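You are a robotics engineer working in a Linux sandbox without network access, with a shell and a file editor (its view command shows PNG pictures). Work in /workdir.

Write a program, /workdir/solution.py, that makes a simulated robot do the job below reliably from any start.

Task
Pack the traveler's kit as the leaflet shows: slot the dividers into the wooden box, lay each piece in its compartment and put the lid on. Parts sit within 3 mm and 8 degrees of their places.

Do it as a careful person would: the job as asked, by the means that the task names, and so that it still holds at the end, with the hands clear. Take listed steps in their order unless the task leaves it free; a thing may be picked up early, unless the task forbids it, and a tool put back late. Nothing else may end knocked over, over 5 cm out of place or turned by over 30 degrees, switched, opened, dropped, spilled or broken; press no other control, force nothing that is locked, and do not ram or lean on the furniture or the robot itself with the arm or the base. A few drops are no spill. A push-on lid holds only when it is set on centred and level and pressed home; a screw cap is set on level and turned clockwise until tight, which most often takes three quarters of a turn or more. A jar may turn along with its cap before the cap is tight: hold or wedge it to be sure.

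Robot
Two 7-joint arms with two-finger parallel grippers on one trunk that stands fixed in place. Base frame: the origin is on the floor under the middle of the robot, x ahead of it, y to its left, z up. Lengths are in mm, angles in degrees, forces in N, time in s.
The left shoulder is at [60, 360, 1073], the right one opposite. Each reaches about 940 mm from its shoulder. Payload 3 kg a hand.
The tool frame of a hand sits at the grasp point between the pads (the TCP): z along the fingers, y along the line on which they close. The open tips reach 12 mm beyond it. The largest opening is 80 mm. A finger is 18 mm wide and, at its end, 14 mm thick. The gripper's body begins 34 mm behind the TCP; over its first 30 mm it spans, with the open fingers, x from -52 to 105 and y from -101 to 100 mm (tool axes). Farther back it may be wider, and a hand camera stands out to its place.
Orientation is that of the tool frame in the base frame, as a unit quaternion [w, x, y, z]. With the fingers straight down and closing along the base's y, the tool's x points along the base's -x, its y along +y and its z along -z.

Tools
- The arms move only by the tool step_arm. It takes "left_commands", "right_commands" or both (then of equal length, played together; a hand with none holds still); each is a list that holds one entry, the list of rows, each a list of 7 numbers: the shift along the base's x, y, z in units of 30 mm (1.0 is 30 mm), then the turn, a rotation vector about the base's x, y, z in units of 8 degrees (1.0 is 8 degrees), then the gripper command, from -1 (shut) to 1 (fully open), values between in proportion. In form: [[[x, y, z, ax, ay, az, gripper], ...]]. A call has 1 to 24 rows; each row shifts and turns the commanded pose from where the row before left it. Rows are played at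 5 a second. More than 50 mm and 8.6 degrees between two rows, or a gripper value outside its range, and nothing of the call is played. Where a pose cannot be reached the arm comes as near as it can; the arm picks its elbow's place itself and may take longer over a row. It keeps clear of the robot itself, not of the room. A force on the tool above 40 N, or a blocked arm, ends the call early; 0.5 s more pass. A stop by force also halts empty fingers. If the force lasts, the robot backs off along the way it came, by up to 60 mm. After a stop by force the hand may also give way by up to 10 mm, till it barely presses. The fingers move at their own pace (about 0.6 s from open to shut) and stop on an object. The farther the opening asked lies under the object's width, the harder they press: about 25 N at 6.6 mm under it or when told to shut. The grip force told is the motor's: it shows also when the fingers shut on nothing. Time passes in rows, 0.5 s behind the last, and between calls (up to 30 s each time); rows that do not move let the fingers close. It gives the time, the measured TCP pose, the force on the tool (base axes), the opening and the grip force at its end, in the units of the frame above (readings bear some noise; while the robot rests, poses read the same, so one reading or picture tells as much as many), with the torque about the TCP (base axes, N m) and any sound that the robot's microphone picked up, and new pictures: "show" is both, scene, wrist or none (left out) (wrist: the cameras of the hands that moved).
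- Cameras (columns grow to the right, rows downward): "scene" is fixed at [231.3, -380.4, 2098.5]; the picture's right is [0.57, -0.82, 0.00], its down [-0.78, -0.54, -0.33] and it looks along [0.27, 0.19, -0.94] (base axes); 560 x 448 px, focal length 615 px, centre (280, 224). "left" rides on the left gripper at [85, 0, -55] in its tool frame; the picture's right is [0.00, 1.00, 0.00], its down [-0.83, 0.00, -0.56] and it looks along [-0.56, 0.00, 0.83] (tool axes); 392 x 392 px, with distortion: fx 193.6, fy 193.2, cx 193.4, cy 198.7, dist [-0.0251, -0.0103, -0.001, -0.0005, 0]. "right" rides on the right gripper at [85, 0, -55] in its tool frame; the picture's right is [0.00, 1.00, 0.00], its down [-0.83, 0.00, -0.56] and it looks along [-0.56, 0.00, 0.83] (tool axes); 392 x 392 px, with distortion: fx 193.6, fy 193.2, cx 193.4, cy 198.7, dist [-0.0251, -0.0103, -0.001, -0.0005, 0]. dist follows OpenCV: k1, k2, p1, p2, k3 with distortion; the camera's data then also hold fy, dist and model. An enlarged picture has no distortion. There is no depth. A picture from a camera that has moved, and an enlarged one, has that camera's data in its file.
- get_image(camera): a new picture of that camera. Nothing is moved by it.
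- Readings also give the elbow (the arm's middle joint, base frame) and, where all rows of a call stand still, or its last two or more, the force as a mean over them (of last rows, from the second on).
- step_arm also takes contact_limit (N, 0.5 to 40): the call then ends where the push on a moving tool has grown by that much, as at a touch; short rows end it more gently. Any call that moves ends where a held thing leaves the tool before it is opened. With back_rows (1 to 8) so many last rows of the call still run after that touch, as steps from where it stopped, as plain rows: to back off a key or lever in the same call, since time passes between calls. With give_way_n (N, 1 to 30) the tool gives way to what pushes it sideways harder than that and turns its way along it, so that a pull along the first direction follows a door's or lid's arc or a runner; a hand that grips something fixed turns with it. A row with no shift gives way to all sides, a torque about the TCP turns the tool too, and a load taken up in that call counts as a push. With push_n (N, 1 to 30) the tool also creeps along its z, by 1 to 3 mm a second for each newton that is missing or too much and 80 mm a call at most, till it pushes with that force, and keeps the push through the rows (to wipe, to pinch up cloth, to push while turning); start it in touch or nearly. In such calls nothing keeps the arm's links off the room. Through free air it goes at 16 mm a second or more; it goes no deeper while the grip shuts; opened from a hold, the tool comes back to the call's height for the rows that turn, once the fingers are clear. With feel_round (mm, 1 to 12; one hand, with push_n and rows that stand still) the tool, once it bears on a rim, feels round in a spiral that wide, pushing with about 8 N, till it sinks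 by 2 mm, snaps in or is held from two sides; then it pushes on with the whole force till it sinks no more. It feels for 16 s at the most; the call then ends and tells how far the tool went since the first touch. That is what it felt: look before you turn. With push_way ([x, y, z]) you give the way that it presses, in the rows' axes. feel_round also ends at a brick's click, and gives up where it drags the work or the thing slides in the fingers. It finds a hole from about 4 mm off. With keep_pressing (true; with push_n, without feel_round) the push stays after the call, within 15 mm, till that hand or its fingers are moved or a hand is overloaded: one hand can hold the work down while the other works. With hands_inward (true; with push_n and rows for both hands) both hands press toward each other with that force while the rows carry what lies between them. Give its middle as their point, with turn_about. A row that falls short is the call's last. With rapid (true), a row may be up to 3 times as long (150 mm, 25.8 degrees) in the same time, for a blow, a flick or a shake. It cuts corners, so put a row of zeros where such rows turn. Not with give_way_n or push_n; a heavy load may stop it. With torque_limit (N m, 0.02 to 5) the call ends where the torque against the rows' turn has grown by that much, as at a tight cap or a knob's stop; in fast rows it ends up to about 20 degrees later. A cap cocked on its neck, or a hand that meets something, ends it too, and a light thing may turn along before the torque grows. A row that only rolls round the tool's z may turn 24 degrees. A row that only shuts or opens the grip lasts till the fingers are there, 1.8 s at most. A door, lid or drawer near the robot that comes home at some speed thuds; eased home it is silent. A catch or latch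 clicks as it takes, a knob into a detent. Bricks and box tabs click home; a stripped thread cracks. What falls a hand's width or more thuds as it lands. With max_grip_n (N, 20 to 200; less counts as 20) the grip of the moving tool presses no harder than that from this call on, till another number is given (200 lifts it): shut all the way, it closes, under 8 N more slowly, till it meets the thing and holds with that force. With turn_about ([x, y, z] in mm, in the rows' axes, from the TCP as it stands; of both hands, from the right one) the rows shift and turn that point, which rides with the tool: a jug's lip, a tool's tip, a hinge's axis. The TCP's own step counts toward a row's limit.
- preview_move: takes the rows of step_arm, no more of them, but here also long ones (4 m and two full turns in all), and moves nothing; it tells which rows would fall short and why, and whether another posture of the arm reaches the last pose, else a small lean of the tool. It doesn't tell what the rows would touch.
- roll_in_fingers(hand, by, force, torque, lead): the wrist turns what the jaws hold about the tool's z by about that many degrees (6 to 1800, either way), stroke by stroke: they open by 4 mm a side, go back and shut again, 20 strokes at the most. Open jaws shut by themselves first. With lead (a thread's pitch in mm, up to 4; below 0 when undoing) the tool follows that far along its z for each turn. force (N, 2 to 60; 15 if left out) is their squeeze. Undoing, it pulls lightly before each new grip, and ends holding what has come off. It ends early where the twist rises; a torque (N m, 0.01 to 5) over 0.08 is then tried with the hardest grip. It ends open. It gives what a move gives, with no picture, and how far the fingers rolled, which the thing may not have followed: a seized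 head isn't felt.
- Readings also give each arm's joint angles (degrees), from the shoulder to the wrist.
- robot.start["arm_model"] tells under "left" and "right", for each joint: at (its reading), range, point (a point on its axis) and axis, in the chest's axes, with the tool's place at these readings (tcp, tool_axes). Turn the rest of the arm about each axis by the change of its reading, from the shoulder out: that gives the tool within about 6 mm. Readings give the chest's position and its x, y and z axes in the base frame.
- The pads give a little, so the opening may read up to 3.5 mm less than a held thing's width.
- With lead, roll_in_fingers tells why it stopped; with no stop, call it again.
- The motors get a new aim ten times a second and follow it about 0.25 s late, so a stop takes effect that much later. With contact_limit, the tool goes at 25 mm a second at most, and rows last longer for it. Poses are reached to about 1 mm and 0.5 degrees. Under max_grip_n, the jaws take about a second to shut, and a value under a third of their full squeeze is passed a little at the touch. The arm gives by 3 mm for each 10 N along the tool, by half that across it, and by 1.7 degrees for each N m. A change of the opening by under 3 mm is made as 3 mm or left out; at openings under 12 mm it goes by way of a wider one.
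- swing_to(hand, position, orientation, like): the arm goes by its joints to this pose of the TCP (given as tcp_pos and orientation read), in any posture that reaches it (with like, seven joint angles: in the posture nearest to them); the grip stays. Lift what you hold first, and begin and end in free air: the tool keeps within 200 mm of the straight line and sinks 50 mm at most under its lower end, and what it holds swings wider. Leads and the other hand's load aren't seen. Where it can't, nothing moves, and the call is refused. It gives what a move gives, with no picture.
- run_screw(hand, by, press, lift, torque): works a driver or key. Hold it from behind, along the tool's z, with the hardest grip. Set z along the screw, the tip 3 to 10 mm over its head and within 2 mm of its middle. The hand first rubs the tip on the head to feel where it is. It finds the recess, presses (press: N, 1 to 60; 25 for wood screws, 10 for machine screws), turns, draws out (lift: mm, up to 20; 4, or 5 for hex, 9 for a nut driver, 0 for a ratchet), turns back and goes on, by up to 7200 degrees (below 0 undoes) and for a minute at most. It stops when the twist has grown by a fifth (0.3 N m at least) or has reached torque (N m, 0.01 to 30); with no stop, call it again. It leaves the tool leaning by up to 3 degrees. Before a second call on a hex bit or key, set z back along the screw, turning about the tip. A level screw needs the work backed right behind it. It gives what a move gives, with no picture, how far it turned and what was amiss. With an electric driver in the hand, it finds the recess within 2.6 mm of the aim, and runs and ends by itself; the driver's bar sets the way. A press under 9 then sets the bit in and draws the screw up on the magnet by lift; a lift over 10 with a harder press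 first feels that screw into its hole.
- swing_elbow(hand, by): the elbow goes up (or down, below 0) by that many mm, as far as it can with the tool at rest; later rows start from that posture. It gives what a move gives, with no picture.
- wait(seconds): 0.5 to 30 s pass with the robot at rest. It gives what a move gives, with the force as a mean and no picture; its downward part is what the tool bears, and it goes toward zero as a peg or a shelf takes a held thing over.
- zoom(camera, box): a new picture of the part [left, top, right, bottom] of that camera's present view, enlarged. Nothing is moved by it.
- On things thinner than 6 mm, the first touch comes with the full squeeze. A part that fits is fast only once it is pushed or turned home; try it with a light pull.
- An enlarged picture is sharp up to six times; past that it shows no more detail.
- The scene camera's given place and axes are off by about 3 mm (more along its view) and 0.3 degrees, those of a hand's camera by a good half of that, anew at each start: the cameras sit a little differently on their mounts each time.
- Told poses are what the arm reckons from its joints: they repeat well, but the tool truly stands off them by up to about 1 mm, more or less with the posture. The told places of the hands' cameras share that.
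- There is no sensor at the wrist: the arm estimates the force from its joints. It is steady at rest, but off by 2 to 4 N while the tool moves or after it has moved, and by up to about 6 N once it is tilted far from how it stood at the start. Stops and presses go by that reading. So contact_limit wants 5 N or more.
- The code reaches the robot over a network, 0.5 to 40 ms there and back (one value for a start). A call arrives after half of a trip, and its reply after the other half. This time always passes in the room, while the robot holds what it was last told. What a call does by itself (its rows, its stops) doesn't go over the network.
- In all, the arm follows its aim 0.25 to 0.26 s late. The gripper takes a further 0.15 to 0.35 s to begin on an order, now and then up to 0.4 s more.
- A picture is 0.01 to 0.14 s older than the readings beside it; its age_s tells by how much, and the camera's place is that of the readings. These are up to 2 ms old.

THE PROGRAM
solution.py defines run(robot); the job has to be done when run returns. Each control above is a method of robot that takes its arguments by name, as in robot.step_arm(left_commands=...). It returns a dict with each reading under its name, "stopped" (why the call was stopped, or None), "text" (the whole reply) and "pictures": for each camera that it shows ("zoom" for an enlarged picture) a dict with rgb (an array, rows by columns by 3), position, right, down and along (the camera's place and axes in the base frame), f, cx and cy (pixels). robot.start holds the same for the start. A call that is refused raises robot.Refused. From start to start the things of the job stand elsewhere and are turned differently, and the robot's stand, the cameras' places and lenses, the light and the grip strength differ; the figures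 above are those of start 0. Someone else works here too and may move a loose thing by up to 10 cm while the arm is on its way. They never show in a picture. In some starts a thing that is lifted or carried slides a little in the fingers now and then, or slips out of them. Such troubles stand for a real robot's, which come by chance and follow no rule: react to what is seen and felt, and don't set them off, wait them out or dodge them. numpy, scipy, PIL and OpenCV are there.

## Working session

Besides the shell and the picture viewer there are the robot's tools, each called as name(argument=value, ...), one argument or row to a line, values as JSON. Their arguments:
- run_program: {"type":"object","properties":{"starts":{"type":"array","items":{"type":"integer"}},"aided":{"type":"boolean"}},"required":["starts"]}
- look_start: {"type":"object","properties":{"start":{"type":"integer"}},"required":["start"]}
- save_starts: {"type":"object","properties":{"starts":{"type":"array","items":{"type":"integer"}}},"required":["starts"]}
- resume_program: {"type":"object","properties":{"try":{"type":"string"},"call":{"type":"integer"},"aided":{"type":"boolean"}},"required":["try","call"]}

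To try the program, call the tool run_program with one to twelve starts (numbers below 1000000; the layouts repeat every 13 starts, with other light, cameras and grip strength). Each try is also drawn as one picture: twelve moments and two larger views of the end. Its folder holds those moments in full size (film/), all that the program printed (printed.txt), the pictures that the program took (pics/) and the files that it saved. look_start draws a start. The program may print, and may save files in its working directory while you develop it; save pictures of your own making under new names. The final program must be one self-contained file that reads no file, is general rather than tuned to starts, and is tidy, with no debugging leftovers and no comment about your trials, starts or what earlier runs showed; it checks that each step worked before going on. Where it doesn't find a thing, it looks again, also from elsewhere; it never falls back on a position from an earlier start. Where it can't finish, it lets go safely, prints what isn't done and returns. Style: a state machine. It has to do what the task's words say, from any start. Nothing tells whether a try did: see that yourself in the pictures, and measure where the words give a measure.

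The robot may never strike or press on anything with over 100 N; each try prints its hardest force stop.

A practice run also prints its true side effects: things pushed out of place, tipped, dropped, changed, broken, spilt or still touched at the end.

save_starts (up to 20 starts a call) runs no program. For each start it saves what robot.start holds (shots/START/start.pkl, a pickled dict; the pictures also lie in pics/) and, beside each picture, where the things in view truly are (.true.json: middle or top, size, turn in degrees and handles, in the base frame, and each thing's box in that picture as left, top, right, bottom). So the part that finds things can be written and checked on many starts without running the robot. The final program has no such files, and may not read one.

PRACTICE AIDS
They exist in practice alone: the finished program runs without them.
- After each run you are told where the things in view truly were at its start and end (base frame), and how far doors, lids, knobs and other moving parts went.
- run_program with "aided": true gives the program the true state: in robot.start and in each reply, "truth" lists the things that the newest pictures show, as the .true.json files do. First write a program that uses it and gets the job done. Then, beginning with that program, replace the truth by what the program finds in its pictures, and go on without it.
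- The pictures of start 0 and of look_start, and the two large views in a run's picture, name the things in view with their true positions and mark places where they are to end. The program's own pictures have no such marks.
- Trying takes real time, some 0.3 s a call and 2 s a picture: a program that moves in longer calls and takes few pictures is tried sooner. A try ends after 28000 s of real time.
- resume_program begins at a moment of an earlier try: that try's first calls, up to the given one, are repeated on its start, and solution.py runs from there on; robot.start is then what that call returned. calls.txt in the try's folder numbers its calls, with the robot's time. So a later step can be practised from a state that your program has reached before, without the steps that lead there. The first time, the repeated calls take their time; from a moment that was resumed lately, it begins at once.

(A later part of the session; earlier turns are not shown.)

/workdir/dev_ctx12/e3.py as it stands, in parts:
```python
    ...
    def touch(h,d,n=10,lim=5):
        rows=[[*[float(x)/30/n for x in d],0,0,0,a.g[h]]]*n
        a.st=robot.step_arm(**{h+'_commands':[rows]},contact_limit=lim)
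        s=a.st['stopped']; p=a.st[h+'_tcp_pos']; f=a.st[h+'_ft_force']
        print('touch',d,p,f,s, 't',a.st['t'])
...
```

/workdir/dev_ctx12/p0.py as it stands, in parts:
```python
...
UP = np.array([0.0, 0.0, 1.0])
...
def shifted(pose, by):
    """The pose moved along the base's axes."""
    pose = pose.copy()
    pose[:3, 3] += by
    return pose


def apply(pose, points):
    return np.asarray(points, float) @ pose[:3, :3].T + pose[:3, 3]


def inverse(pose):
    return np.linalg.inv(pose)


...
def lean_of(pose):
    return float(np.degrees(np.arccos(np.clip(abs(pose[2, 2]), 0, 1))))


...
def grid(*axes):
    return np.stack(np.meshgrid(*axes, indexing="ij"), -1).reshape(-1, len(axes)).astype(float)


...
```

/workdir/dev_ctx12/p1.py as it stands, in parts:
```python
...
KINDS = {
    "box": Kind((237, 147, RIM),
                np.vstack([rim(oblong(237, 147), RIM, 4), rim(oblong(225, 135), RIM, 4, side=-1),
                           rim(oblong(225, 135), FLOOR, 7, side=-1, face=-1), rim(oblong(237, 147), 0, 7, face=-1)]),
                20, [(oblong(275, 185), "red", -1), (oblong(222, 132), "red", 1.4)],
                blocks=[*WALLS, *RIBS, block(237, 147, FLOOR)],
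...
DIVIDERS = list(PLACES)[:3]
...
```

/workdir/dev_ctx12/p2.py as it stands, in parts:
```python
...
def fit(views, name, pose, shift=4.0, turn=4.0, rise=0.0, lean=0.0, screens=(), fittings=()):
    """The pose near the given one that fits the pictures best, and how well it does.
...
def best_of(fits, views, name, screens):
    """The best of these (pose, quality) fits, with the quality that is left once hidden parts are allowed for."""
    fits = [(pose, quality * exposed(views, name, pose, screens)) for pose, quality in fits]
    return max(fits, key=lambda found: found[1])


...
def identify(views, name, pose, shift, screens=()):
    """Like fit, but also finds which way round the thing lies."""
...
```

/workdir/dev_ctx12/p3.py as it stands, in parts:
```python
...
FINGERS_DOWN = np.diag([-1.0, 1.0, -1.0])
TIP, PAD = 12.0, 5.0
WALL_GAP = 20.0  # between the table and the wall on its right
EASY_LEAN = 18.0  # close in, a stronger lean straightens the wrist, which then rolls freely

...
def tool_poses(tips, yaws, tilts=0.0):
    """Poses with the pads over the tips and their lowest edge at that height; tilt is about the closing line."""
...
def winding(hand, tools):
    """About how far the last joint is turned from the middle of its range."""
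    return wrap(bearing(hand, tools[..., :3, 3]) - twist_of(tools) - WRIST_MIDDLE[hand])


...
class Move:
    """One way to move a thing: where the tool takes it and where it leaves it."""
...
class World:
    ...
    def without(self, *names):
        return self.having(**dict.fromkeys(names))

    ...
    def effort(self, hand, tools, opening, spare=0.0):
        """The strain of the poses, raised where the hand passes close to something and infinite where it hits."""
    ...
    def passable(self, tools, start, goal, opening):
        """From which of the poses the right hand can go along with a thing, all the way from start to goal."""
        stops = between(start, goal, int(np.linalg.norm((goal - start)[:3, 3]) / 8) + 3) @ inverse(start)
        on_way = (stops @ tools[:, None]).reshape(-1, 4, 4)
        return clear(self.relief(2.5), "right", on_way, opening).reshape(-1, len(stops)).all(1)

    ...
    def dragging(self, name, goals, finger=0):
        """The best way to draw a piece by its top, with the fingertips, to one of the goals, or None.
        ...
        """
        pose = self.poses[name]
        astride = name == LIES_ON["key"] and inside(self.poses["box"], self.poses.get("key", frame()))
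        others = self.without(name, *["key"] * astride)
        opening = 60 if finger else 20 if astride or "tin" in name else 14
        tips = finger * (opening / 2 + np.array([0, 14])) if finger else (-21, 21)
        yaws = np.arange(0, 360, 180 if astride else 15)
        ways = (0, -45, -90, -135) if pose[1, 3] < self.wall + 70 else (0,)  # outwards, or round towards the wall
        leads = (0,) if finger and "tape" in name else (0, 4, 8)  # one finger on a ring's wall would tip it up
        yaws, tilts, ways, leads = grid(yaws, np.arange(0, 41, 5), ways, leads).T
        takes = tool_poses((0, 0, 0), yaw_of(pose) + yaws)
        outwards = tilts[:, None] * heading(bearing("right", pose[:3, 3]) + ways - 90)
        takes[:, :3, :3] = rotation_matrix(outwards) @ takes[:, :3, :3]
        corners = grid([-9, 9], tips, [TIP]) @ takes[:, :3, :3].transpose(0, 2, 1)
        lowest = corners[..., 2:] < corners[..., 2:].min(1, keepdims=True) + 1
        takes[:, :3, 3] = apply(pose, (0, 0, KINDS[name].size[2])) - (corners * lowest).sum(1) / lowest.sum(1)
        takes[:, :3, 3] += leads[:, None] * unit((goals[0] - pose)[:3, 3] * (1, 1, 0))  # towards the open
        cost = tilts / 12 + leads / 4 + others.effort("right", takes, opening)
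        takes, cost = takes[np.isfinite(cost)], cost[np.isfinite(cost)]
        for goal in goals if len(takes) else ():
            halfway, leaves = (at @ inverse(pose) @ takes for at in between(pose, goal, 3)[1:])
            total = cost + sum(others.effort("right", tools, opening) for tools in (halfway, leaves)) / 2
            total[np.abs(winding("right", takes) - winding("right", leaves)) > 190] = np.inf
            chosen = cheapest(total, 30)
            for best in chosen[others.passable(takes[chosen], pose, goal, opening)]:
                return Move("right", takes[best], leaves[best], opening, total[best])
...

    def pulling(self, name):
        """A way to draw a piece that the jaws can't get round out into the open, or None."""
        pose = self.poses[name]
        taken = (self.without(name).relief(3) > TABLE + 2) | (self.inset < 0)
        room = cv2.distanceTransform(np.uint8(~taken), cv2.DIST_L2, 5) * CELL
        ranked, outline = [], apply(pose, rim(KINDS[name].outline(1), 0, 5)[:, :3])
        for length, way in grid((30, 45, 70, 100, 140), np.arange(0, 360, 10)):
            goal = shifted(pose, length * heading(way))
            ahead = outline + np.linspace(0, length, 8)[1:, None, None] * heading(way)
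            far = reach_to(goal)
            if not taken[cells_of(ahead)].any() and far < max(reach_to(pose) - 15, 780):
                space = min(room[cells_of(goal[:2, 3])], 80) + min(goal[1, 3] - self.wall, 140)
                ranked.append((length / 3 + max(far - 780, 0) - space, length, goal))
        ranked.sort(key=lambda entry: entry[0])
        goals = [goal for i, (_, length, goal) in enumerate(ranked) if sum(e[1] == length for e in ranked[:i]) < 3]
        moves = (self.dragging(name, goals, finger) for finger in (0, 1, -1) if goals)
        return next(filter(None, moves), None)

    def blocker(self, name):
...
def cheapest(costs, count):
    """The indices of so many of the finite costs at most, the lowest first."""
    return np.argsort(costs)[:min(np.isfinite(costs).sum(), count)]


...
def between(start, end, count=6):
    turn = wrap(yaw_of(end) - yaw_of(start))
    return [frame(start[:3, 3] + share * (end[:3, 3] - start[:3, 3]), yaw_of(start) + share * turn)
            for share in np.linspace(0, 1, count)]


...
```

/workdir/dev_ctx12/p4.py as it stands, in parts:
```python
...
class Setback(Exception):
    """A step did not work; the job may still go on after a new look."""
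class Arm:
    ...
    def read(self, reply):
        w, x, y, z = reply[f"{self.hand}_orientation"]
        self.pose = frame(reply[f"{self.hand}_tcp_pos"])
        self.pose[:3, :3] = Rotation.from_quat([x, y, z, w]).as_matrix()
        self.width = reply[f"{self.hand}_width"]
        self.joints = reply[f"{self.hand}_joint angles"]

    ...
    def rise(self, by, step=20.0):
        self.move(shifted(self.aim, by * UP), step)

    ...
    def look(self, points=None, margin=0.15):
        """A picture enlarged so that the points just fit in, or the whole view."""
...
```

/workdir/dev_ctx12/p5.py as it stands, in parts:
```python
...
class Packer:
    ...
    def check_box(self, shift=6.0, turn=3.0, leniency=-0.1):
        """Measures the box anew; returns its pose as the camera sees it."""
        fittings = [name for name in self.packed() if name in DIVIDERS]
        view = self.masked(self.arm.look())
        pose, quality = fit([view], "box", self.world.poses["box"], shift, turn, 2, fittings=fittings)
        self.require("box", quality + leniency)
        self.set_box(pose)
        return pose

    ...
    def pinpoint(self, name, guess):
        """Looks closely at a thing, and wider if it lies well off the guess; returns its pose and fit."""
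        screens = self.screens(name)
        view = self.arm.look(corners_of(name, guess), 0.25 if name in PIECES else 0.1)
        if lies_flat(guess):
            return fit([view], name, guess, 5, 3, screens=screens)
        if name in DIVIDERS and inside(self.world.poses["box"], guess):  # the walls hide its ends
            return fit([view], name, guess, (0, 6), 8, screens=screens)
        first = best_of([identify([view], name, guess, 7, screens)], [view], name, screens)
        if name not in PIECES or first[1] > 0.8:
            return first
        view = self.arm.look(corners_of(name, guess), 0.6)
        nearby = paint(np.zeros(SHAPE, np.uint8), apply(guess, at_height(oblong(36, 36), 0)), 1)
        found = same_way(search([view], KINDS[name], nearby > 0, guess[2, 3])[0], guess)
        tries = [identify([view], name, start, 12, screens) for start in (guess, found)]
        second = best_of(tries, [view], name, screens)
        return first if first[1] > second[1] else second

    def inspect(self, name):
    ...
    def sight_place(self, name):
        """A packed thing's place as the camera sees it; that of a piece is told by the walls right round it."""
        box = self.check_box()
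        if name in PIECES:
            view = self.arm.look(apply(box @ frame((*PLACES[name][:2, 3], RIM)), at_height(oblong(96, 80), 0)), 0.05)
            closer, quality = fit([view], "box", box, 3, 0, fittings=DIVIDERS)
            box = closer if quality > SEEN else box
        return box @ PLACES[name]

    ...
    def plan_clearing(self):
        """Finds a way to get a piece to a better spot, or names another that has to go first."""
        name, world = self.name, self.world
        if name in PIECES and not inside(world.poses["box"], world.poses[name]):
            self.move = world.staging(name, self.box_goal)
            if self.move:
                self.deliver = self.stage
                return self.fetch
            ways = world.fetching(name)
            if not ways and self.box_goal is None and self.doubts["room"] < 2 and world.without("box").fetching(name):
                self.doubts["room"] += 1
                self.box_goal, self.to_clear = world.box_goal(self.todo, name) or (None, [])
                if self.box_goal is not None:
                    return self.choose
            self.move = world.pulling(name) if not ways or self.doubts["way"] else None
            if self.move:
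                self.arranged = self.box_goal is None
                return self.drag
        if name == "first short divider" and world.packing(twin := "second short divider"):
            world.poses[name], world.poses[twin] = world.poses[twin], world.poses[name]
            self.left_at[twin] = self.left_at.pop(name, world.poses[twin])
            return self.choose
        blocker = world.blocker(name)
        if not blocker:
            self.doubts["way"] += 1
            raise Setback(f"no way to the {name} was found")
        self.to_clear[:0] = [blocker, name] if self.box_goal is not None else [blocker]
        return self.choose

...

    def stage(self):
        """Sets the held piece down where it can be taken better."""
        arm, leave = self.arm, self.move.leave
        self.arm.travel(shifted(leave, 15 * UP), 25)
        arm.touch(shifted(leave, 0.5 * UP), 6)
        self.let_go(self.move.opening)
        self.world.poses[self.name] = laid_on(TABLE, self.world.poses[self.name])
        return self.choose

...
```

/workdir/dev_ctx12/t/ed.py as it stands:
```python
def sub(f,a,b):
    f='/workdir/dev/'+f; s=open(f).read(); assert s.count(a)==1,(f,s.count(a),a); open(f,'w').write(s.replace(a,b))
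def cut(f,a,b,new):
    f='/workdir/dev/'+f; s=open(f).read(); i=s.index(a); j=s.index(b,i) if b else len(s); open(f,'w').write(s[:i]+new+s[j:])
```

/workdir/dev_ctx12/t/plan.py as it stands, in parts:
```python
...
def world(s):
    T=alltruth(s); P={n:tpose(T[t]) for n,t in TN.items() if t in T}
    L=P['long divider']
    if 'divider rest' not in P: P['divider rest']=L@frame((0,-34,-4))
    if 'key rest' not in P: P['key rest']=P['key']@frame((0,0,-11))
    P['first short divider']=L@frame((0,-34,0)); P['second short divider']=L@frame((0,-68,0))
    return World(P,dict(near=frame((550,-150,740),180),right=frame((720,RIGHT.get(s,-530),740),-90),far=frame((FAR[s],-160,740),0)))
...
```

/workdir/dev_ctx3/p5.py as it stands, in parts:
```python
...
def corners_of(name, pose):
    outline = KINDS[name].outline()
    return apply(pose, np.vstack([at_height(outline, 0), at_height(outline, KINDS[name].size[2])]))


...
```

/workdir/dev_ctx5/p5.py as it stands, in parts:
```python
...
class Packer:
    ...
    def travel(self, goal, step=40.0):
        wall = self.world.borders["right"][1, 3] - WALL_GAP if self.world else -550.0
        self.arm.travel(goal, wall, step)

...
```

```bash
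cd /workdir && cat dev/t/simplan.py && cat dev/t/ed.py && cat dev/p0.py && cat dev/build.sh
```

```text
# runs the real state machine with teleporting actions, noise and random shoves
exec(open('/workdir/dev/t/plan.py').read().split("\nif __name__")[0])
class Sim(Packer):
    def __init__(s,w,rng,shove):
        s.world=w; s.rng=rng; s.log=[]; s.shove=shove
        s.todo,s.unchecked,s.passed=list(PLACES),[],set(); s.arranged,s.box_goal,s.to_clear=False,None,[]
        s.name=s.move=s.deliver=s.held=None; s.setbacks,s.attempts,s.corrections,s.doubts=0,Counter(),Counter(),Counter()
        s.arm=type('A',(),dict(calibrated=True))(); s.true={n:p.copy() for n,p in w.poses.items()}
    def use(s,h): pass
    def noisy(s,n): s.world.poses[n]=s.true[n]@frame((*s.rng.normal(0,.7,2),0),s.rng.normal(0,.3))
    def inspect(s,n): s.noisy(n)
    def do_shove(s,n):
        for _ in range(300):
            p=shifted(s.true[n],s.rng.uniform(50,100)*heading(s.rng.uniform(0,360)))@frame(yaw=s.rng.uniform(-15,15))
            others=s.world.without(n,*(s.packed() if n=='box' else []))
            m=np.zeros(SHAPE,np.uint8); paint(m,footprint(n,p,8),1); m=m>0
            if (others.relief(0)[m]<TABLE+2).all() and (s.world.inset[m]>0).all() and p[1,3]>s.world.wall+55 and reach_to(p)<900:
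                s.true[n]=p; s.log.append(f'SHOVE {n[:5]}->{p[:2,3].round()}'); return True
    def fetch(s):
        if s.shove and s.name==s.shove[0]:
            n=s.shove[1]; s.shove=None
            if s.do_shove(n): return s.survey
        return s.deliver
    def survey(s):
        for n in s.true:
            if n not in s.packed(): s.noisy(n)
        s.set_box(s.world.poses['box']); s.arranged=False; return s.choose
    def stage(s):
        m,n=s.move,s.name; tw=s.world.fetching(n)[0][3]
        s.true[n]=s.world.poses[n]=laid_on(740,m.leave@inverse(m.take)@s.world.poses[n]@frame(yaw=tw)); s.log.append(f'stage {n[:4]} t{lean_of(m.take):.0f}'); return s.choose
    def drag(s):
        m,n=s.move,s.name; s.true[n]=s.world.poses[n]=m.leave@inverse(m.take)@s.world.poses[n]; s.log.append(f'PULL {n[:4]} t{lean_of(m.take):.0f}'); return s.choose
    def slide_box(s):
        if not s.world.sliding(s.box_goal): raise Setback('no way to box')
        s.log.append('slide'); s.true['box']=s.box_goal@frame((*s.rng.normal(0,1.5,2),0),s.rng.normal(0,.5)); s.set_box(s.true['box']); s.box_goal=None; return s.choose
    def lay(s): s.todo.remove(s.name); s.set_box(s.world.poses['box']); return s.choose
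    level=lay
    def fit_lid(s):
        m=s.move; held=inverse(m.take)@s.world.poses['lid']; s.held=held; w=s.world.without('lid')
        over=s.tool_for(s.place_of_held(),35); t=w.peephole(m.hand,over,held); s.held=None
        b=w.poses['box']; e=rim(KINDS['box'].outline(),RIM,4); pts,tan=apply(b,e[:,:3]),e[:,3:6]@b[:3,:3].T; rays=pts-apply(t,CAMERA_PLACE)
        sh=((100*unit(rays)[:,2]/np.linalg.norm(np.cross(tan,rays),axis=1))**2*in_sight(t,pts,[(t@held,KINDS['lid'].blocks)]))@np.abs(e[:,3:5])
        d=(t-over)[:3,3]
        s.log.append(f"LID {m.hand[0]} a{wrap(np.degrees(np.arctan2(held[1,0],-held[0,0])),180):.0f} t{lean_of(m.take):.0f} peep {np.linalg.norm(d):.0f}/{wrap(np.degrees(np.arctan2(d[1],d[0]))-bearing(m.hand,over[:3,3])):.0f} {sh.round(1)}")
        return s.lay()
    def recover(s):
        s.setbacks+=1; return s.survey if s.setbacks<4 else None
    def finish(s): return None
def trial(k):
    rng=np.random.default_rng(k); w=world(k%13); w.borders['right'][1,3]+=rng.choice([-2,0,2,2,4]); w=World(w.poses,w.borders)
    n=rng.choice(PIECES[:-1]); shove=None if k<13 else (n,n) if rng.random()<.75 else (rng.choice(DIVIDERS),'box')
    P=Sim(w,rng,shove); st=P.survey; t0=time.time()
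    while st:
        try: st=st()
        except Setback as e: P.log.append('!!'+str(e)); st=P.recover
    return P,time.time()-t0
if __name__=='__main__':
    for k in eval(sys.argv[1]):
        P,t=trial(k); print(k,k%13,'FAIL '+P.todo[0] if P.todo else 'ok','%.0fs'%t,'; '.join(P.log),flush=True)
def sub(f,a,b):
    f='/workdir/dev/'+f; s=open(f).read(); assert s.count(a)==1,(f,s.count(a),a); open(f,'w').write(s.replace(a,b))
def cut(f,a,b,new):
    f='/workdir/dev/'+f; s=open(f).read(); i=s.index(a); j=s.index(b,i) if b else len(s); open(f,'w').write(s[:i]+new+s[j:])
"""Packs the traveler's kit: dividers into the box, each piece into its compartment, lid on.

Lengths are in mm and angles in degrees. A pose is a 4 x 4 matrix in the base frame; a thing's
own frame lies in the middle of its underside, with x along its length.
"""
import copy
import itertools
from collections import Counter
from contextlib import suppress
from dataclasses import dataclass

import cv2
import numpy as np
from scipy.spatial.transform import Rotation

TABLE = 740.0
UP = np.array([0.0, 0.0, 1.0])


# --------------------------------------------------------------------------------- geometry

def frame(position=(0, 0, 0), yaw=0.0, pitch=0.0, roll=0.0):
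    pose = np.eye(4)
    pose[:3, :3] = Rotation.from_euler("ZYX", [yaw, pitch, roll], degrees=True).as_matrix()
    pose[:3, 3] = position
    return pose


def shifted(pose, by):
    """The pose moved along the base's axes."""
    pose = pose.copy()
    pose[:3, 3] += by
    return pose


def apply(pose, points):
    return np.asarray(points, float) @ pose[:3, :3].T + pose[:3, 3]


def inverse(pose):
    return np.linalg.inv(pose)


def yaw_of(pose):
    return float(np.degrees(np.arctan2(pose[1, 0], pose[0, 0])))


def laid_on(z, pose):
    """The pose made level, at that height."""
    return frame((*pose[:2, 3], z), yaw_of(pose))


def same_way(pose, other):
    """The pose, turned end for end if it then points more like the other."""
    return pose @ frame(yaw=180 * (pose[:3, 0] @ other[:3, 0] < 0))


def lean_of(pose):
    return float(np.degrees(np.arccos(np.clip(abs(pose[2, 2]), 0, 1))))


def wrap(angle, period=360.0):
    return (angle + period / 2) % period - period / 2


def heading(angle):
    angle = np.radians(angle)
    return np.stack([np.cos(angle), np.sin(angle), 0 * angle], -1)


def rotation_vector(matrix):
    return Rotation.from_matrix(matrix).as_rotvec(degrees=True)


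def turn_from(start, end):
    """The rotation vector, in the base's axes, that leads from one pose to the other."""
    return rotation_vector(end[:3, :3] @ start[:3, :3].T)


def rotation_matrix(vector):
    return Rotation.from_rotvec(vector, degrees=True).as_matrix()


def unit(vectors):
    return vectors / np.maximum(np.linalg.norm(vectors, axis=-1, keepdims=True), 1e-9)


def grid(*axes):
    return np.stack(np.meshgrid(*axes, indexing="ij"), -1).reshape(-1, len(axes)).astype(float)


def span(low, high, step):
    return np.linspace(low, high, int(np.ceil(abs(high - low) / step)) + 1)


def oblong(length, width, x=0.0, y=0.0):
    return np.array([[-1, -1], [1, -1], [1, 1], [-1, 1]]) * [length / 2, width / 2] + [x, y]


def disc(diameter, x=0.0, y=0.0):
    return heading(np.arange(0, 360, 7.5))[:, :2] * diameter / 2 + [x, y]


def at_height(outline, z):
    return np.column_stack([outline, np.full(len(outline), float(z))])

#!/bin/bash
# usage: build.sh [final | dbg [experiment.py]]
cd /workdir/dev
if [ "$1" = final ]; then cat p[0-9].py > ../solution.py; else cat p[0-9].py dbg.py $2 > ../solution.py; fi
python3 -c "import ast;ast.parse(open('/workdir/solution.py').read())" && wc -l ../solution.py
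```

```bash
cd /workdir && OMP_NUM_THREADS=1 python3 dev/t/simplan.py 'range(0,104,2)' > /tmp/sp_old0.txt 2>&1 &
cd /workdir && OMP_NUM_THREADS=1 python3 dev/t/simplan.py 'range(1,104,2)' > /tmp/sp_old1.txt 2>&1; wait; cat /tmp/sp_old?.txt | sort -n | grep -E "FAIL|PULL (red|teal)|!!" | sed 's/; LID.*//' | cut -c1-220; cat /tmp/sp_old?.txt | wc -l
```

```text
7 7 ok 4s slide; stage bee  t0; stage teal t12; PULL red  t30
19 6 ok 21s slide; SHOVE box->[ 800. -124.]; slide; stage bee  t15; !!no way to the red tape was found; slide; !!no way to the red tape was found; slide; PULL red  t40; stage red  t27
20 7 ok 5s slide; stage bee  t0; SHOVE tree ->[ 637. -288.]; stage teal t9; PULL red  t30
33 7 ok 5s slide; stage bee  t0; stage teal t12; SHOVE stamp->[ 615. -221.]; PULL red  t30
45 6 ok 10s slide; stage bee  t15; SHOVE pink ->[ 616. -275.]; slide; PULL red  t40; stage red  t27
46 7 ok 4s slide; stage teal t9; PULL red  t30; SHOVE red t->[ 822. -430.]
58 6 ok 15s slide; SHOVE box->[ 812. -156.]; slide; stage bee  t15; stage stam t0; PULL red  t35; stage red  t27
59 7 ok 8s slide; SHOVE box->[ 822. -163.]; slide; stage teal t12; PULL red  t30; stage red  t12
72 7 ok 5s slide; stage bee  t0; stage teal t12; SHOVE manil->[ 652. -331.]; PULL red  t30
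84 6 ok 17s slide; SHOVE box->[ 766. -180.]; slide; stage bee  t15; stage stam t0; !!no way to the red tape was found; slide; stage red  t36
85 7 ok 8s slide; SHOVE bee t->[ 663. -454.]; slide; stage bee  t0; stage teal t12; PULL red  t30; stage red  t12
97 6 ok 10s slide; stage bee  t15; SHOVE pink ->[ 593. -243.]; slide; PULL red  t40; stage red  t27
104
```

```bash
cd /workdir && python3 - <<'E'
exec(open('/workdir/dev/t/ed.py').read())
sub('p3.py','''        leads = (0,) if finger and "tape" in name else (0, 4, 8)  # one finger on a ring's wall would tip it up
        yaws, tilts, ways, leads = grid(yaws, np.arange(0, 41, 5), ways, leads).T
''','''        yaws, tilts, ways, leads = grid(yaws, np.arange(0, 41, 5), ways, (0, 4, 8)).T
''')
cut('p3.py','        cost = tilts / 12 + leads / 4 + others.effort','    def pulling(','''        return others.drawing(pose, goals, takes, tilts / 12 + leads / 4, opening)

    def hooking(self, name, goals, opening):
        """The best way to draw a tape to one of the goals with a leaning finger hooked into its hole, or None."""
        pose = self.poses[name]
        yaws, tilts, signs, sides = grid(np.arange(0, 360, 5), np.arange(25, 46, 3), (-1, 1), (-1, 1)).T
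        takes = tool_poses(apply(pose, (0, 0, KINDS[name].size[2] - HOOK)), yaws, signs * tilts)
        takes[:, :3, 3] += sides[:, None] * (opening / 2 + 7) * takes[:, :3, 1]
        return self.without(name).drawing(pose, goals, takes, tilts / 12, opening)

    def drawing(self, start, goals, takes, cost, opening):
        """The cheapest of these poses of the right hand from which it can take a piece along to one of the goals."""
        cost = cost + self.effort("right", takes, opening)
        takes, cost = takes[np.isfinite(cost)], cost[np.isfinite(cost)]
        for goal in goals if len(takes) else ():
            halfway, leaves = (at @ inverse(start) @ takes for at in between(start, goal, 3)[1:])
            total = cost + sum(self.effort("right", tools, opening) for tools in (halfway, leaves)) / 2
            total[np.abs(winding("right", takes) - winding("right", leaves)) > 190] = np.inf
            chosen = cheapest(total, 30)
            for best in chosen[self.passable(takes[chosen], start, goal, opening)]:
                return Move("right", takes[best], leaves[best], opening, total[best])
        return None

''')
sub('p3.py','''        moves = (self.dragging(name, goals, finger) for finger in (0, 1, -1) if goals)
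        return next(filter(None, moves), None)
''','''        if "tape" in name:  # pressed from above, it would tip up
            moves = (self.hooking(name, goals, opening) for opening in (20, 50, 78))
        else:
            moves = (self.dragging(name, goals, finger) for finger in (0, 1, -1) if goals)
        return next(filter(None, moves), None)
''')
sub('p3.py','TIP, PAD = 12.0, 5.0\n','TIP, PAD = 12.0, 5.0\nHOOK = 6.0  # how deep a fingertip dips into a tape\'s hole\n')
sub('p5.py','''                self.arranged = self.box_goal is None
                return self.drag
''','''                self.arranged = self.box_goal is None
                return self.hook if "tape" in name else self.drag
''')
sub('p5.py','''    def stage(self):
''','''    def hook(self):
        """Dips a finger into a tape's hole and draws the tape along."""
        arm, name, move = self.arm, self.name, self.move
        arm.opening = move.opening
        arm.travel(shifted(move.take, (HOOK + 10) * UP))
        if arm.touch(move.take, 5, 3) > HOOK / 2:
            raise Setback(f"the finger did not get into the {name}")
        arm.move(move.leave, 5)
        self.world.poses[name] = move.leave @ inverse(move.take) @ self.world.poses[name]
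        arm.rise(HOOK + 10, 5)
        return self.choose

    def stage(self):
''')
# box fit from three searches
sub('p5.py','''        pose, quality = fit([view], "box", self.world.poses["box"], shift, turn, 2, fittings=fittings)
''','''        searches = (shift, turn, 2), (shift, turn, 0), (2, 1, 1)  # one alone may mix up the two edges of a wall
        fits = [fit([view], "box", self.world.poses["box"], *ranges, fittings=fittings) for ranges in searches]
        pose, quality = max(fits, key=lambda found: found[1])
''')
sub('p5.py','closer, quality = fit([view], "box", box, 3, 0, fittings=DIVIDERS)','closer, quality = fit([view], "box", box, 2, 0, fittings=DIVIDERS)')
sub('p5.py','''        tries = [identify([view], name, start, 12, screens) for start in (guess, found)]
        second = best_of(tries, [view], name, screens)
        return first if first[1] > second[1] else second
''','''        rough, _ = best_of([identify([view], name, at, 12, screens) for at in (guess, found)], [view], name, screens)
        view = self.arm.look(corners_of(name, rough), 0.25)
        second = best_of([identify([view], name, rough, 3, screens)], [view], name, screens)
        return first if first[1] > second[1] else second
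''')
sub('t/simplan.py','''    def slide_box(s):''','''    def hook(s):
        m,n=s.move,s.name; s.true[n]=s.world.poses[n]=m.leave@inverse(m.take)@s.world.poses[n]; s.log.append(f'HOOK {n[:4]} t{lean_of(m.take):.0f} o{m.opening} {np.linalg.norm((m.leave-m.take)[:3,3]):.0f}mm'); return s.choose
    def slide_box(s):''')
E
awk 'length>120' dev/p?.py
OMP_NUM_THREADS=1 python3 dev/t/simplan.py 'range(0,104,2)' > /tmp/sp_new0.txt 2>&1 &
cd /workdir; OMP_NUM_THREADS=1 python3 dev/t/simplan.py 'range(1,104,2)' > /tmp/sp_new1.txt 2>&1; wait; cat /tmp/sp_new?.txt | sort -n | grep -E "FAIL|HOOK|!!|rror" | sed 's/; LID.*//' | cut -c1-220; cat /tmp/sp_new?.txt | wc -l
```

```text
7 7 ok 5s slide; stage bee  t0; stage teal t12; HOOK red  t31 o20 70mm; stage red  t12
19 6 ok 15s slide; SHOVE box->[ 800. -124.]; slide; stage bee  t15; stage stam t0; HOOK red  t31 o78 140mm; stage red  t27
20 7 ok 5s slide; stage bee  t0; SHOVE tree ->[ 637. -288.]; stage teal t9; HOOK red  t31 o20 70mm; stage red  t12
33 7 ok 6s slide; stage bee  t0; stage teal t12; SHOVE stamp->[ 615. -221.]; HOOK red  t37 o20 70mm; stage red  t12
45 6 ok 11s slide; stage bee  t15; SHOVE pink ->[ 616. -275.]; slide; HOOK red  t34 o20 140mm; stage red  t27
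46 7 ok 4s slide; stage teal t9; HOOK red  t31 o20 70mm; SHOVE red t->[ 829. -420.]
58 6 ok 14s slide; SHOVE box->[ 812. -156.]; slide; stage bee  t15; stage stam t0; HOOK red  t34 o20 140mm; stage red  t27
59 7 ok 8s slide; SHOVE box->[ 822. -163.]; slide; stage teal t12; HOOK red  t31 o20 70mm; stage red  t12
72 7 ok 5s slide; stage bee  t0; stage teal t12; SHOVE manil->[ 652. -331.]; HOOK red  t31 o20 70mm; stage red  t12
84 6 ok 18s slide; SHOVE box->[ 766. -180.]; slide; stage bee  t15; stage stam t0; HOOK red  t34 o20 140mm; stage red  t27
85 7 ok 8s slide; SHOVE bee t->[ 663. -454.]; slide; stage bee  t0; stage teal t12; HOOK red  t31 o20 70mm; stage red  t12
97 6 ok 12s slide; stage bee  t15; SHOVE pink ->[ 593. -243.]; slide; HOOK red  t34 o20 140mm; stage red  t27
104
```

```bash
cd /workdir && dev/build.sh dbg
```

```text
2397 ../solution.py
```

run_program(
  starts=[137,193,45,66,72,180],
  aided=true,
)

```text
start 137: the program ran to its end; ended at 816 s after 671 calls; force stops 0; side effects: none; picture: runs/054_start137/film.png
truly, at the start (base frame, mm): keepsake box middle [782.0, -127.0, 760.0], turned -89.0 degrees; long divider middle [643.0, 134.0, 755.0], turned -95.0 degrees; short divider middle [575.0, 140.0, 755.0], turned -95.0 degrees; short divider middle [609.0, 137.0, 755.0], turned -95.0 degrees; bee seal tin middle [587.0, -448.0, 748.0], turned 6.0 degrees; tree seal tin middle [695.0, -289.0, 748.0], turned 170.0 degrees; teal washi tape middle [873.0, -305.0, 747.0], turned 47.0 degrees; postage stamp box middle [664.0, -152.0, 748.0], turned 18.0 degrees; pink ticket bundle middle [615.0, -364.0, 748.0], turned 23.0 degrees; manila tag bundle middle [720.0, -385.0, 747.0], turned -167.0 degrees; red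 washi tape middle [933.0, -458.0, 747.0], turned -34.0 degrees; little brass key middle [598.0, -66.0, 753.0], turned -65.0 degrees; keepsake box lid middle [792.0, 138.0, 756.0], turned -83.0 degrees; divider rest middle [609.0, 137.0, 746.0], turned -95.0 degrees; key rest middle [597.0, -65.0, 745.0], turned -65.0 degrees; teal box inner wall middle [735.0, 327.0, 741.0], turned to -0.0 degrees (shut 90.0, open 0.0)
truly, at the end (base frame, mm): keepsake box middle [777.0, -125.0, 760.0], turned -74.0 degrees; long divider middle [776.0, -125.0, 756.0], turned -74.0 degrees; short divider middle [783.0, -149.0, 756.0], turned -164.0 degrees; short divider middle [764.0, -82.0, 756.0], turned -164.0 degrees; tree seal tin middle [722.0, -59.0, 753.0], turned -74.0 degrees; teal washi tape middle [806.0, -106.0, 752.0], turned -28.0 degrees; postage stamp box middle [740.0, -126.0, 753.0], turned -74.0 degrees; red washi tape middle [807.0, -107.0, 767.0], turned 43.0 degrees; little brass key middle [763.0, -201.0, 762.0], turned -74.0 degrees; keepsake box lid middle [777.0, -126.0, 790.0], turned -74.0 degrees; teal box left front ear middle [607.0, 387.0, 741.0], turned to -0.0 degrees (shut 90.0, open 0.0); teal box left side middle [606.0, 489.0, 741.0], turned to 0.0 degrees (shut 90.0, open 0.0); key rest middle [597.0, -65.0, 745.0], turned -65.0 degrees; teal box front wall middle [735.0, 387.0, 741.0], turned to -0.0 degrees (shut 90.0, open 0.0); teal box middle [735.0, 489.0, 741.0], turned 0.0 degrees; teal box wall top middle [735.0, 357.0, 741.0], turned to -0.0 degrees (shut 90.0, open 0.0)
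truly, parts that move: teal box inner wall turns from 90 (shut) to 0 (open) degrees: -0 at the start, -0 to -0 on the way, -0 at the end; teal box left front ear turns from 90 (shut) to 0 (open) degrees: -0 at the start, -0 to -0 on the way, -0 at the end; teal box left side turns from 90 (shut) to 0 (open) degrees: 0 at the start, 0 to 0 on the way, 0 at the end; teal box front wall turns from 90 (shut) to 0 (open) degrees: -0 at the start, -0 to -0 on the way, -0 at the end; teal box wall top turns from 90 (shut) to 0 (open) degrees: -0 at the start, -0 to -0 on the way, -0 at the end
314 Setback: the tree tin has moved in the fingers.
489 stam [2.1 0.3] 0
pics 142 cpu 41

start 193: the program ran to its end; ended at 843 s after 690 calls; force stops 0; side effects: none; picture: runs/054_start193/film.png
truly, at the start (base frame, mm): keepsake box middle [800.0, -153.0, 760.0], turned 43.0 degrees; long divider middle [637.0, 121.0, 755.0], turned -89.0 degrees; short divider middle [569.0, 120.0, 755.0], turned -89.0 degrees; short divider middle [603.0, 120.0, 755.0], turned -89.0 degrees; bee seal tin middle [570.0, -193.0, 748.0], turned -122.0 degrees; tree seal tin middle [805.0, -473.0, 748.0], turned 10.0 degrees; teal washi tape middle [684.0, -462.0, 747.0], turned -25.0 degrees; postage stamp box middle [651.0, -357.0, 748.0], turned 68.0 degrees; pink ticket bundle middle [609.0, -70.0, 748.0], turned 13.0 degrees; manila tag bundle middle [883.0, -423.0, 747.0], turned 5.0 degrees; red washi tape middle [842.0, -347.0, 747.0], turned -36.0 degrees; little brass key middle [631.0, -161.0, 753.0], turned -90.0 degrees; keepsake box lid middle [810.0, 127.0, 756.0], turned -96.0 degrees; divider rest middle [603.0, 120.0, 746.0], turned -89.0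 degrees; key rest middle [630.0, -160.0, 745.0], turned -90.0 degrees; teal box left front ear middle [607.0, 387.0, 741.0], turned to -0.0 degrees (shut 90.0, open 0.0)
truly, at the end (base frame, mm): keepsake box middle [752.0, -162.0, 760.0], turned 79.0 degrees; long divider middle [753.0, -162.0, 756.0], turned 79.0 degrees; short divider middle [757.0, -139.0, 756.0], turned 170.0 degrees; short divider middle [744.0, -206.0, 756.0], turned 169.0 degrees; bee seal tin middle [704.0, -234.0, 753.0], turned 79.0 degrees; tree seal tin middle [772.0, -246.0, 753.0], turned 80.0 degrees; postage stamp box middle [784.0, -179.0, 753.0], turned 80.0 degrees; pink ticket bundle middle [731.0, -88.0, 753.0], turned 80.0 degrees; manila tag bundle middle [798.0, -101.0, 752.0], turned 80.0 degrees; red washi tape middle [717.0, -167.0, 767.0], turned 44.0 degrees; little brass key middle [798.0, -99.0, 762.0], turned 80.0 degrees; keepsake box lid middle [752.0, -162.0, 790.0], turned -101.0 degrees; teal box left front ear middle [607.0, 387.0, 741.0], turned to -0.0 degrees (shut 90.0, open 0.0); teal box left side middle [606.0, 489.0, 741.0], turned to 0.0 degrees (shut 90.0, open 0.0); key rest middle [630.0, -160.0, 745.0], turned -90.0 degrees; teal box left back ear middle [607.0, 590.0, 741.0], turned to 0.0 degrees (shut 90.0, open 0.0)
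truly, parts that move: teal box left front ear turns from 90 (shut) to 0 (open) degrees: -0 at the start, -0 to -0 on the way, -0 at the end; teal box left side turns from 90 (shut) to 0 (open) degrees: 0 at the start, 0 to 0 on the way, 0 at the end; teal box inner wall turns from 90 (shut) to 0 (open) degrees: -0 at the start, -0 to -0 on the way, -0 at the end; teal box wall top turns from 90 (shut) to 0 (open) degrees: -0 at the start, -0 to -0 on the way, -0 at the end; teal box left back ear turns from 90 (shut) to 0 (open) degrees: 0 at the start, 0 to 0 on the way, 0 at the end
79 Setback: the fingers did not get the box's wall.
345 bee  [-0.4 -2.4] 1
pics 144 cpu 46

start 45: the program ran to its end; ended at 1158 s after 890 calls; force stops 0; side effects: none; picture: runs/054_start45/film.png
truly, at the start (base frame, mm): keepsake box middle [779.0, -116.0, 760.0], turned -89.0 degrees; long divider middle [649.0, 148.0, 755.0], turned -95.0 degrees; short divider middle [581.0, 153.0, 755.0], turned -95.0 degrees; short divider middle [615.0, 150.0, 755.0], turned -95.0 degrees; bee seal tin middle [877.0, -448.0, 748.0], turned -18.0 degrees; tree seal tin middle [652.0, -458.0, 748.0], turned 31.0 degrees; teal washi tape middle [839.0, -312.0, 747.0], turned 142.0 degrees; postage stamp box middle [589.0, -70.0, 748.0], turned 90.0 degrees; pink ticket bundle middle [564.0, -194.0, 748.0], turned -109.0 degrees; manila tag bundle middle [763.0, -392.0, 747.0], turned 30.0 degrees; red washi tape middle [911.0, -113.0, 747.0], turned 125.0 degrees; little brass key middle [643.0, -159.0, 753.0], turned -80.0 degrees; keepsake box lid middle [805.0, 152.0, 756.0], turned -77.0 degrees; divider rest middle [615.0, 150.0, 746.0], turned -95.0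 degrees; teal box inner wall middle [735.0, 327.0, 741.0], turned to -0.0 degrees (shut 90.0, open 0.0); teal box left front ear middle [607.0, 387.0, 741.0], turned to -0.0 degrees (shut 90.0, open 0.0)
truly, at the end (base frame, mm): keepsake box middle [750.0, -195.0, 760.0], turned -100.0 degrees; long divider middle [750.0, -195.0, 756.0], turned -100.0 degrees; short divider middle [746.0, -219.0, 756.0], turned 170.0 degrees; short divider middle [758.0, -151.0, 756.0], turned 170.0 degrees; teal washi tape middle [788.0, -190.0, 752.0], turned 26.0 degrees; postage stamp box middle [718.0, -179.0, 753.0], turned -100.0 degrees; pink ticket bundle middle [772.0, -270.0, 753.0], turned -100.0 degrees; red washi tape middle [786.0, -191.0, 767.0], turned 24.0 degrees; little brass key middle [705.0, -258.0, 762.0], turned -100.0 degrees; keepsake box lid middle [750.0, -196.0, 790.0], turned -100.0 degrees; teal box left front ear middle [607.0, 387.0, 741.0], turned to -0.0 degrees (shut 90.0, open 0.0); teal box left side middle [606.0, 489.0, 741.0], turned to 0.0 degrees (shut 90.0, open 0.0); key rest middle [648.0, -156.0, 745.0], turned -72.0 degrees; teal box left back ear middle [607.0, 590.0, 741.0], turned to 0.0 degrees (shut 90.0, open 0.0); teal box front wall middle [735.0, 387.0, 741.0], turned to -0.0 degrees (shut 90.0, open 0.0); teal box middle [735.0, 489.0, 741.0], turned 0.0 degrees
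truly, parts that move: teal box inner wall turns from 90 (shut) to 0 (open) degrees: -0 at the start, -0 to -0 on the way, -0 at the end; teal box left front ear turns from 90 (shut) to 0 (open) degrees: -0 at the start, -0 to -0 on the way, -0 at the end; teal box left side turns from 90 (shut) to 0 (open) degrees: 0 at the start, 0 to 0 on the way, 0 at the end; teal box left back ear turns from 90 (shut) to 0 (open) degrees: 0 at the start, 0 to 0 on the way, 0 at the end; teal box wall top turns from 90 (shut) to 0 (open) degrees: -0 at the start, -0 to -0 on the way, -0 at the end; teal box front wall turns from 90 (shut) to 0 (open) degrees: -0 at the start, -0 to -0 on the way, -0 at the end
293 Setback: the bee tin has moved in the fingers.
405 Setback: the bee tin has moved in the fingers.
683 Setback: the held thing slipped out of the fingers.
1070 Setback: the lid is not where it was.
pics 167 cpu 69

start 66: the program ran to its end; ended at 893 s after 702 calls; force stops 0; side effects: none; picture: runs/054_start66/film.png
truly, at the start (base frame, mm): keepsake box middle [795.0, -131.0, 760.0], turned -92.0 degrees; long divider middle [671.0, 136.0, 755.0], turned -79.0 degrees; short divider middle [605.0, 123.0, 755.0], turned -79.0 degrees; short divider middle [638.0, 130.0, 755.0], turned -79.0 degrees; bee seal tin middle [896.0, -335.0, 748.0], turned 111.0 degrees; tree seal tin middle [833.0, -459.0, 748.0], turned 161.0 degrees; teal washi tape middle [913.0, -122.0, 747.0], turned 162.0 degrees; postage stamp box middle [613.0, -37.0, 748.0], turned -133.0 degrees; pink ticket bundle middle [627.0, -424.0, 748.0], turned 36.0 degrees; manila tag bundle middle [781.0, -364.0, 747.0], turned -44.0 degrees; red washi tape middle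 [600.0, -257.0, 747.0], turned -128.0 degrees; little brass key middle [671.0, -240.0, 753.0], turned -73.0 degrees; keepsake box lid middle [824.0, 148.0, 756.0], turned -105.0 degrees; key rest middle [670.0, -239.0, 745.0], turned -73.0 degrees; divider rest middle [638.0, 130.0, 746.0], turned -79.0 degrees; teal box inner wall middle [735.0, 327.0, 741.0], turned to -0.0 degrees (shut 90.0, open 0.0)
truly, at the end (base frame, mm): keepsake box middle [690.0, -71.0, 760.0], turned -57.0 degrees; long divider middle [690.0, -71.0, 756.0], turned -57.0 degrees; short divider middle [666.0, -33.0, 756.0], turned -147.0 degrees; short divider middle [703.0, -91.0, 756.0], turned -147.0 degrees; bee seal tin middle [678.0, 15.0, 753.0], turned -57.0 degrees; teal washi tape middle [715.0, -44.0, 752.0], turned -105.0 degrees; postage stamp box middle [656.0, -81.0, 753.0], turned -57.0 degrees; manila tag bundle middle [699.0, -148.0, 752.0], turned -57.0 degrees; little brass key middle [700.0, -148.0, 762.0], turned -58.0 degrees; keepsake box lid middle [691.0, -71.0, 790.0], turned -57.0 degrees; key rest middle [670.0, -239.0, 745.0], turned -73.0 degrees; teal box left front ear middle [607.0, 387.0, 741.0], turned to -0.0 degrees (shut 90.0, open 0.0); teal box left side middle [606.0, 489.0, 741.0], turned to 0.0 degrees (shut 90.0, open 0.0); teal box left back ear middle [607.0, 590.0, 741.0], turned to 0.0 degrees (shut 90.0, open 0.0); teal box front wall middle [735.0, 387.0, 741.0], turned to -0.0 degrees (shut 90.0, open 0.0); teal box middle [735.0, 489.0, 741.0], turned 0.0 degrees
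truly, parts that move: teal box inner wall turns from 90 (shut) to 0 (open) degrees: -0 at the start, -0 to -0 on the way, -0 at the end; teal box left front ear turns from 90 (shut) to 0 (open) degrees: -0 at the start, -0 to -0 on the way, -0 at the end; teal box left side turns from 90 (shut) to 0 (open) degrees: 0 at the start, 0 to 0 on the way, 0 at the end; teal box wall top turns from 90 (shut) to 0 (open) degrees: -0 at the start, -0 to -0 on the way, -0 at the end; teal box left back ear turns from 90 (shut) to 0 (open) degrees: 0 at the start, 0 to 0 on the way, 0 at the end; teal box front wall turns from 90 (shut) to 0 (open) degrees: -0 at the start, -0 to -0 on the way, -0 at the end
803 Setback: the lid is not where it was.
pics 146 cpu 50

start 72: the program ran to its end; ended at 1136 s after 891 calls; force stops 0; side effects: none; picture: runs/054_start72/film.png
truly, at the start (base frame, mm): keepsake box middle [782.0, -127.0, 760.0], turned -89.0 degrees; long divider middle [643.0, 134.0, 755.0], turned -95.0 degrees; short divider middle [575.0, 140.0, 755.0], turned -95.0 degrees; short divider middle [609.0, 137.0, 755.0], turned -95.0 degrees; bee seal tin middle [587.0, -448.0, 748.0], turned 6.0 degrees; tree seal tin middle [695.0, -289.0, 748.0], turned 170.0 degrees; teal washi tape middle [873.0, -305.0, 747.0], turned 47.0 degrees; postage stamp box middle [664.0, -152.0, 748.0], turned 18.0 degrees; pink ticket bundle middle [615.0, -364.0, 748.0], turned 23.0 degrees; manila tag bundle middle [720.0, -385.0, 747.0], turned -167.0 degrees; red washi tape middle [933.0, -458.0, 747.0], turned -34.0 degrees; little brass key middle [598.0, -66.0, 753.0], turned -65.0 degrees; keepsake box lid middle [792.0, 138.0, 756.0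], turned -83.0 degrees; divider rest middle [609.0, 137.0, 746.0], turned -95.0 degrees; key rest middle [597.0, -65.0, 745.0], turned -65.0 degrees; teal box inner wall middle [735.0, 327.0, 741.0], turned to -0.0 degrees (shut 90.0, open 0.0)
truly, at the end (base frame, mm): keepsake box middle [766.0, -126.0, 760.0], turned -74.0 degrees; long divider middle [766.0, -126.0, 756.0], turned -74.0 degrees; short divider middle [754.0, -83.0, 756.0], turned -164.0 degrees; short divider middle [773.0, -149.0, 756.0], turned -164.0 degrees; tree seal tin middle [711.0, -59.0, 753.0], turned -75.0 degrees; teal washi tape middle [797.0, -106.0, 752.0], turned 122.0 degrees; postage stamp box middle [731.0, -126.0, 753.0], turned -74.0 degrees; manila tag bundle middle [752.0, -201.0, 752.0], turned -74.0 degrees; red washi tape middle [797.0, -107.0, 767.0], turned -96.0 degrees; little brass key middle [753.0, -202.0, 762.0], turned -74.0 degrees; keepsake box lid middle [767.0, -126.0, 790.0], turned -74.0 degrees; teal box left front ear middle [607.0, 387.0, 741.0], turned to -0.0 degrees (shut 90.0, open 0.0); teal box left side middle [606.0, 489.0, 741.0], turned to 0.0 degrees (shut 90.0, open 0.0); teal box left back ear middle [607.0, 590.0, 741.0], turned to 0.0 degrees (shut 90.0, open 0.0); key rest middle [597.0, -65.0, 745.0], turned -65.0 degrees; teal box front wall middle [735.0, 387.0, 741.0], turned to -0.0 degrees (shut 90.0, open 0.0)
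truly, parts that move: teal box inner wall turns from 90 (shut) to 0 (open) degrees: -0 at the start, -0 to -0 on the way, -0 at the end; teal box left front ear turns from 90 (shut) to 0 (open) degrees: -0 at the start, -0 to -0 on the way, -0 at the end; teal box left side turns from 90 (shut) to 0 (open) degrees: 0 at the start, 0 to 0 on the way, 0 at the end; teal box left back ear turns from 90 (shut) to 0 (open) degrees: 0 at the start, 0 to 0 on the way, 0 at the end; teal box wall top turns from 90 (shut) to 0 (open) degrees: -0 at the start, -0 to -0 on the way, -0 at the end; teal box front wall turns from 90 (shut) to 0 (open) degrees: -0 at the start, -0 to -0 on the way, -0 at the end
282 Setback: the bee tin has moved in the fingers.
361 Setback: the bee tin has moved in the fingers.
451 Setback: the held thing slipped out of the fingers.
650 Setback: the fingers found no stamp box.
701 Setback: the held thing slipped out of the fingers.
754 Setback: the held thing slipped out of the fingers.
pics 174 cpu 54

start 180: the program ran to its end; ended at 1172 s after 897 calls; force stops 0; side effects: none; picture: runs/054_start180/film.png
truly, at the start (base frame, mm): keepsake box middle [800.0, -153.0, 760.0], turned 43.0 degrees; long divider middle [637.0, 121.0, 755.0], turned -89.0 degrees; short divider middle [569.0, 120.0, 755.0], turned -89.0 degrees; short divider middle [603.0, 120.0, 755.0], turned -89.0 degrees; bee seal tin middle [570.0, -193.0, 748.0], turned -122.0 degrees; tree seal tin middle [805.0, -473.0, 748.0], turned 10.0 degrees; teal washi tape middle [684.0, -462.0, 747.0], turned -25.0 degrees; postage stamp box middle [651.0, -357.0, 748.0], turned 68.0 degrees; pink ticket bundle middle [609.0, -70.0, 748.0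], turned 13.0 degrees; manila tag bundle middle [883.0, -423.0, 747.0], turned 5.0 degrees; red washi tape middle [842.0, -347.0, 747.0], turned -36.0 degrees; little brass key middle [631.0, -161.0, 753.0], turned -90.0 degrees; keepsake box lid middle [810.0, 127.0, 756.0], turned -96.0 degrees; divider rest middle [603.0, 120.0, 746.0], turned -89.0 degrees; key rest middle [630.0, -160.0, 745.0], turned -90.0 degrees; teal box inner wall middle [735.0, 327.0, 741.0], turned to -0.0 degrees (shut 90.0, open 0.0)
truly, at the end (base frame, mm): keepsake box middle [741.0, -124.0, 760.0], turned 94.0 degrees; long divider middle [741.0, -124.0, 756.0], turned 94.0 degrees; short divider middle [739.0, -100.0, 756.0], turned -176.0 degrees; short divider middle [743.0, -169.0, 756.0], turned -176.0 degrees; bee seal tin middle [711.0, -206.0, 753.0], turned 94.0 degrees; tree seal tin middle [779.0, -201.0, 753.0], turned 94.0 degrees; teal washi tape middle [706.0, -136.0, 752.0], turned 174.0 degrees; postage stamp box middle [775.0, -132.0, 753.0], turned 94.0 degrees; pink ticket bundle middle [702.0, -57.0, 753.0], turned 93.0 degrees; manila tag bundle middle [770.0, -52.0, 752.0], turned 94.0 degrees; red washi tape middle [707.0, -136.0, 767.0], turned 132.0 degrees; little brass key middle [770.0, -52.0, 762.0], turned 94.0 degrees; keepsake box lid middle [731.0, 27.0, 787.0], turned -88.0 degrees; teal box left front ear middle [607.0, 387.0, 741.0], turned to -0.0 degrees (shut 90.0, open 0.0); teal box left side middle [606.0, 489.0, 741.0], turned to 0.0 degrees (shut 90.0, open 0.0); key rest middle [630.0, -160.0, 745.0], turned -90.0 degrees
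truly, parts that move: teal box inner wall turns from 90 (shut) to 0 (open) degrees: -0 at the start, -0 to -0 on the way, -0 at the end; teal box left front ear turns from 90 (shut) to 0 (open) degrees: -0 at the start, -0 to -0 on the way, -0 at the end; teal box left side turns from 90 (shut) to 0 (open) degrees: 0 at the start, 0 to 0 on the way, 0 at the end; teal box left back ear turns from 90 (shut) to 0 (open) degrees: 0 at the start, 0 to 0 on the way, 0 at the end; teal box wall top turns from 90 (shut) to 0 (open) degrees: -0 at the start, -0 to -0 on the way, -0 at the end
116 Setback: the held thing slipped out of the fingers.
277 Setback: the first short divider did not meet the box's wall.
447 Setback: the bee tin has moved in the fingers.
598 Setback: the tree tin has moved in the fingers.
769 Setback: the held thing slipped out of the fingers.
1115 Setback: the held thing slipped out of the fingers.
1164 Setback: the fingers met something on their way down to the lid.
Not done: lid
pics 169 cpu 77
```

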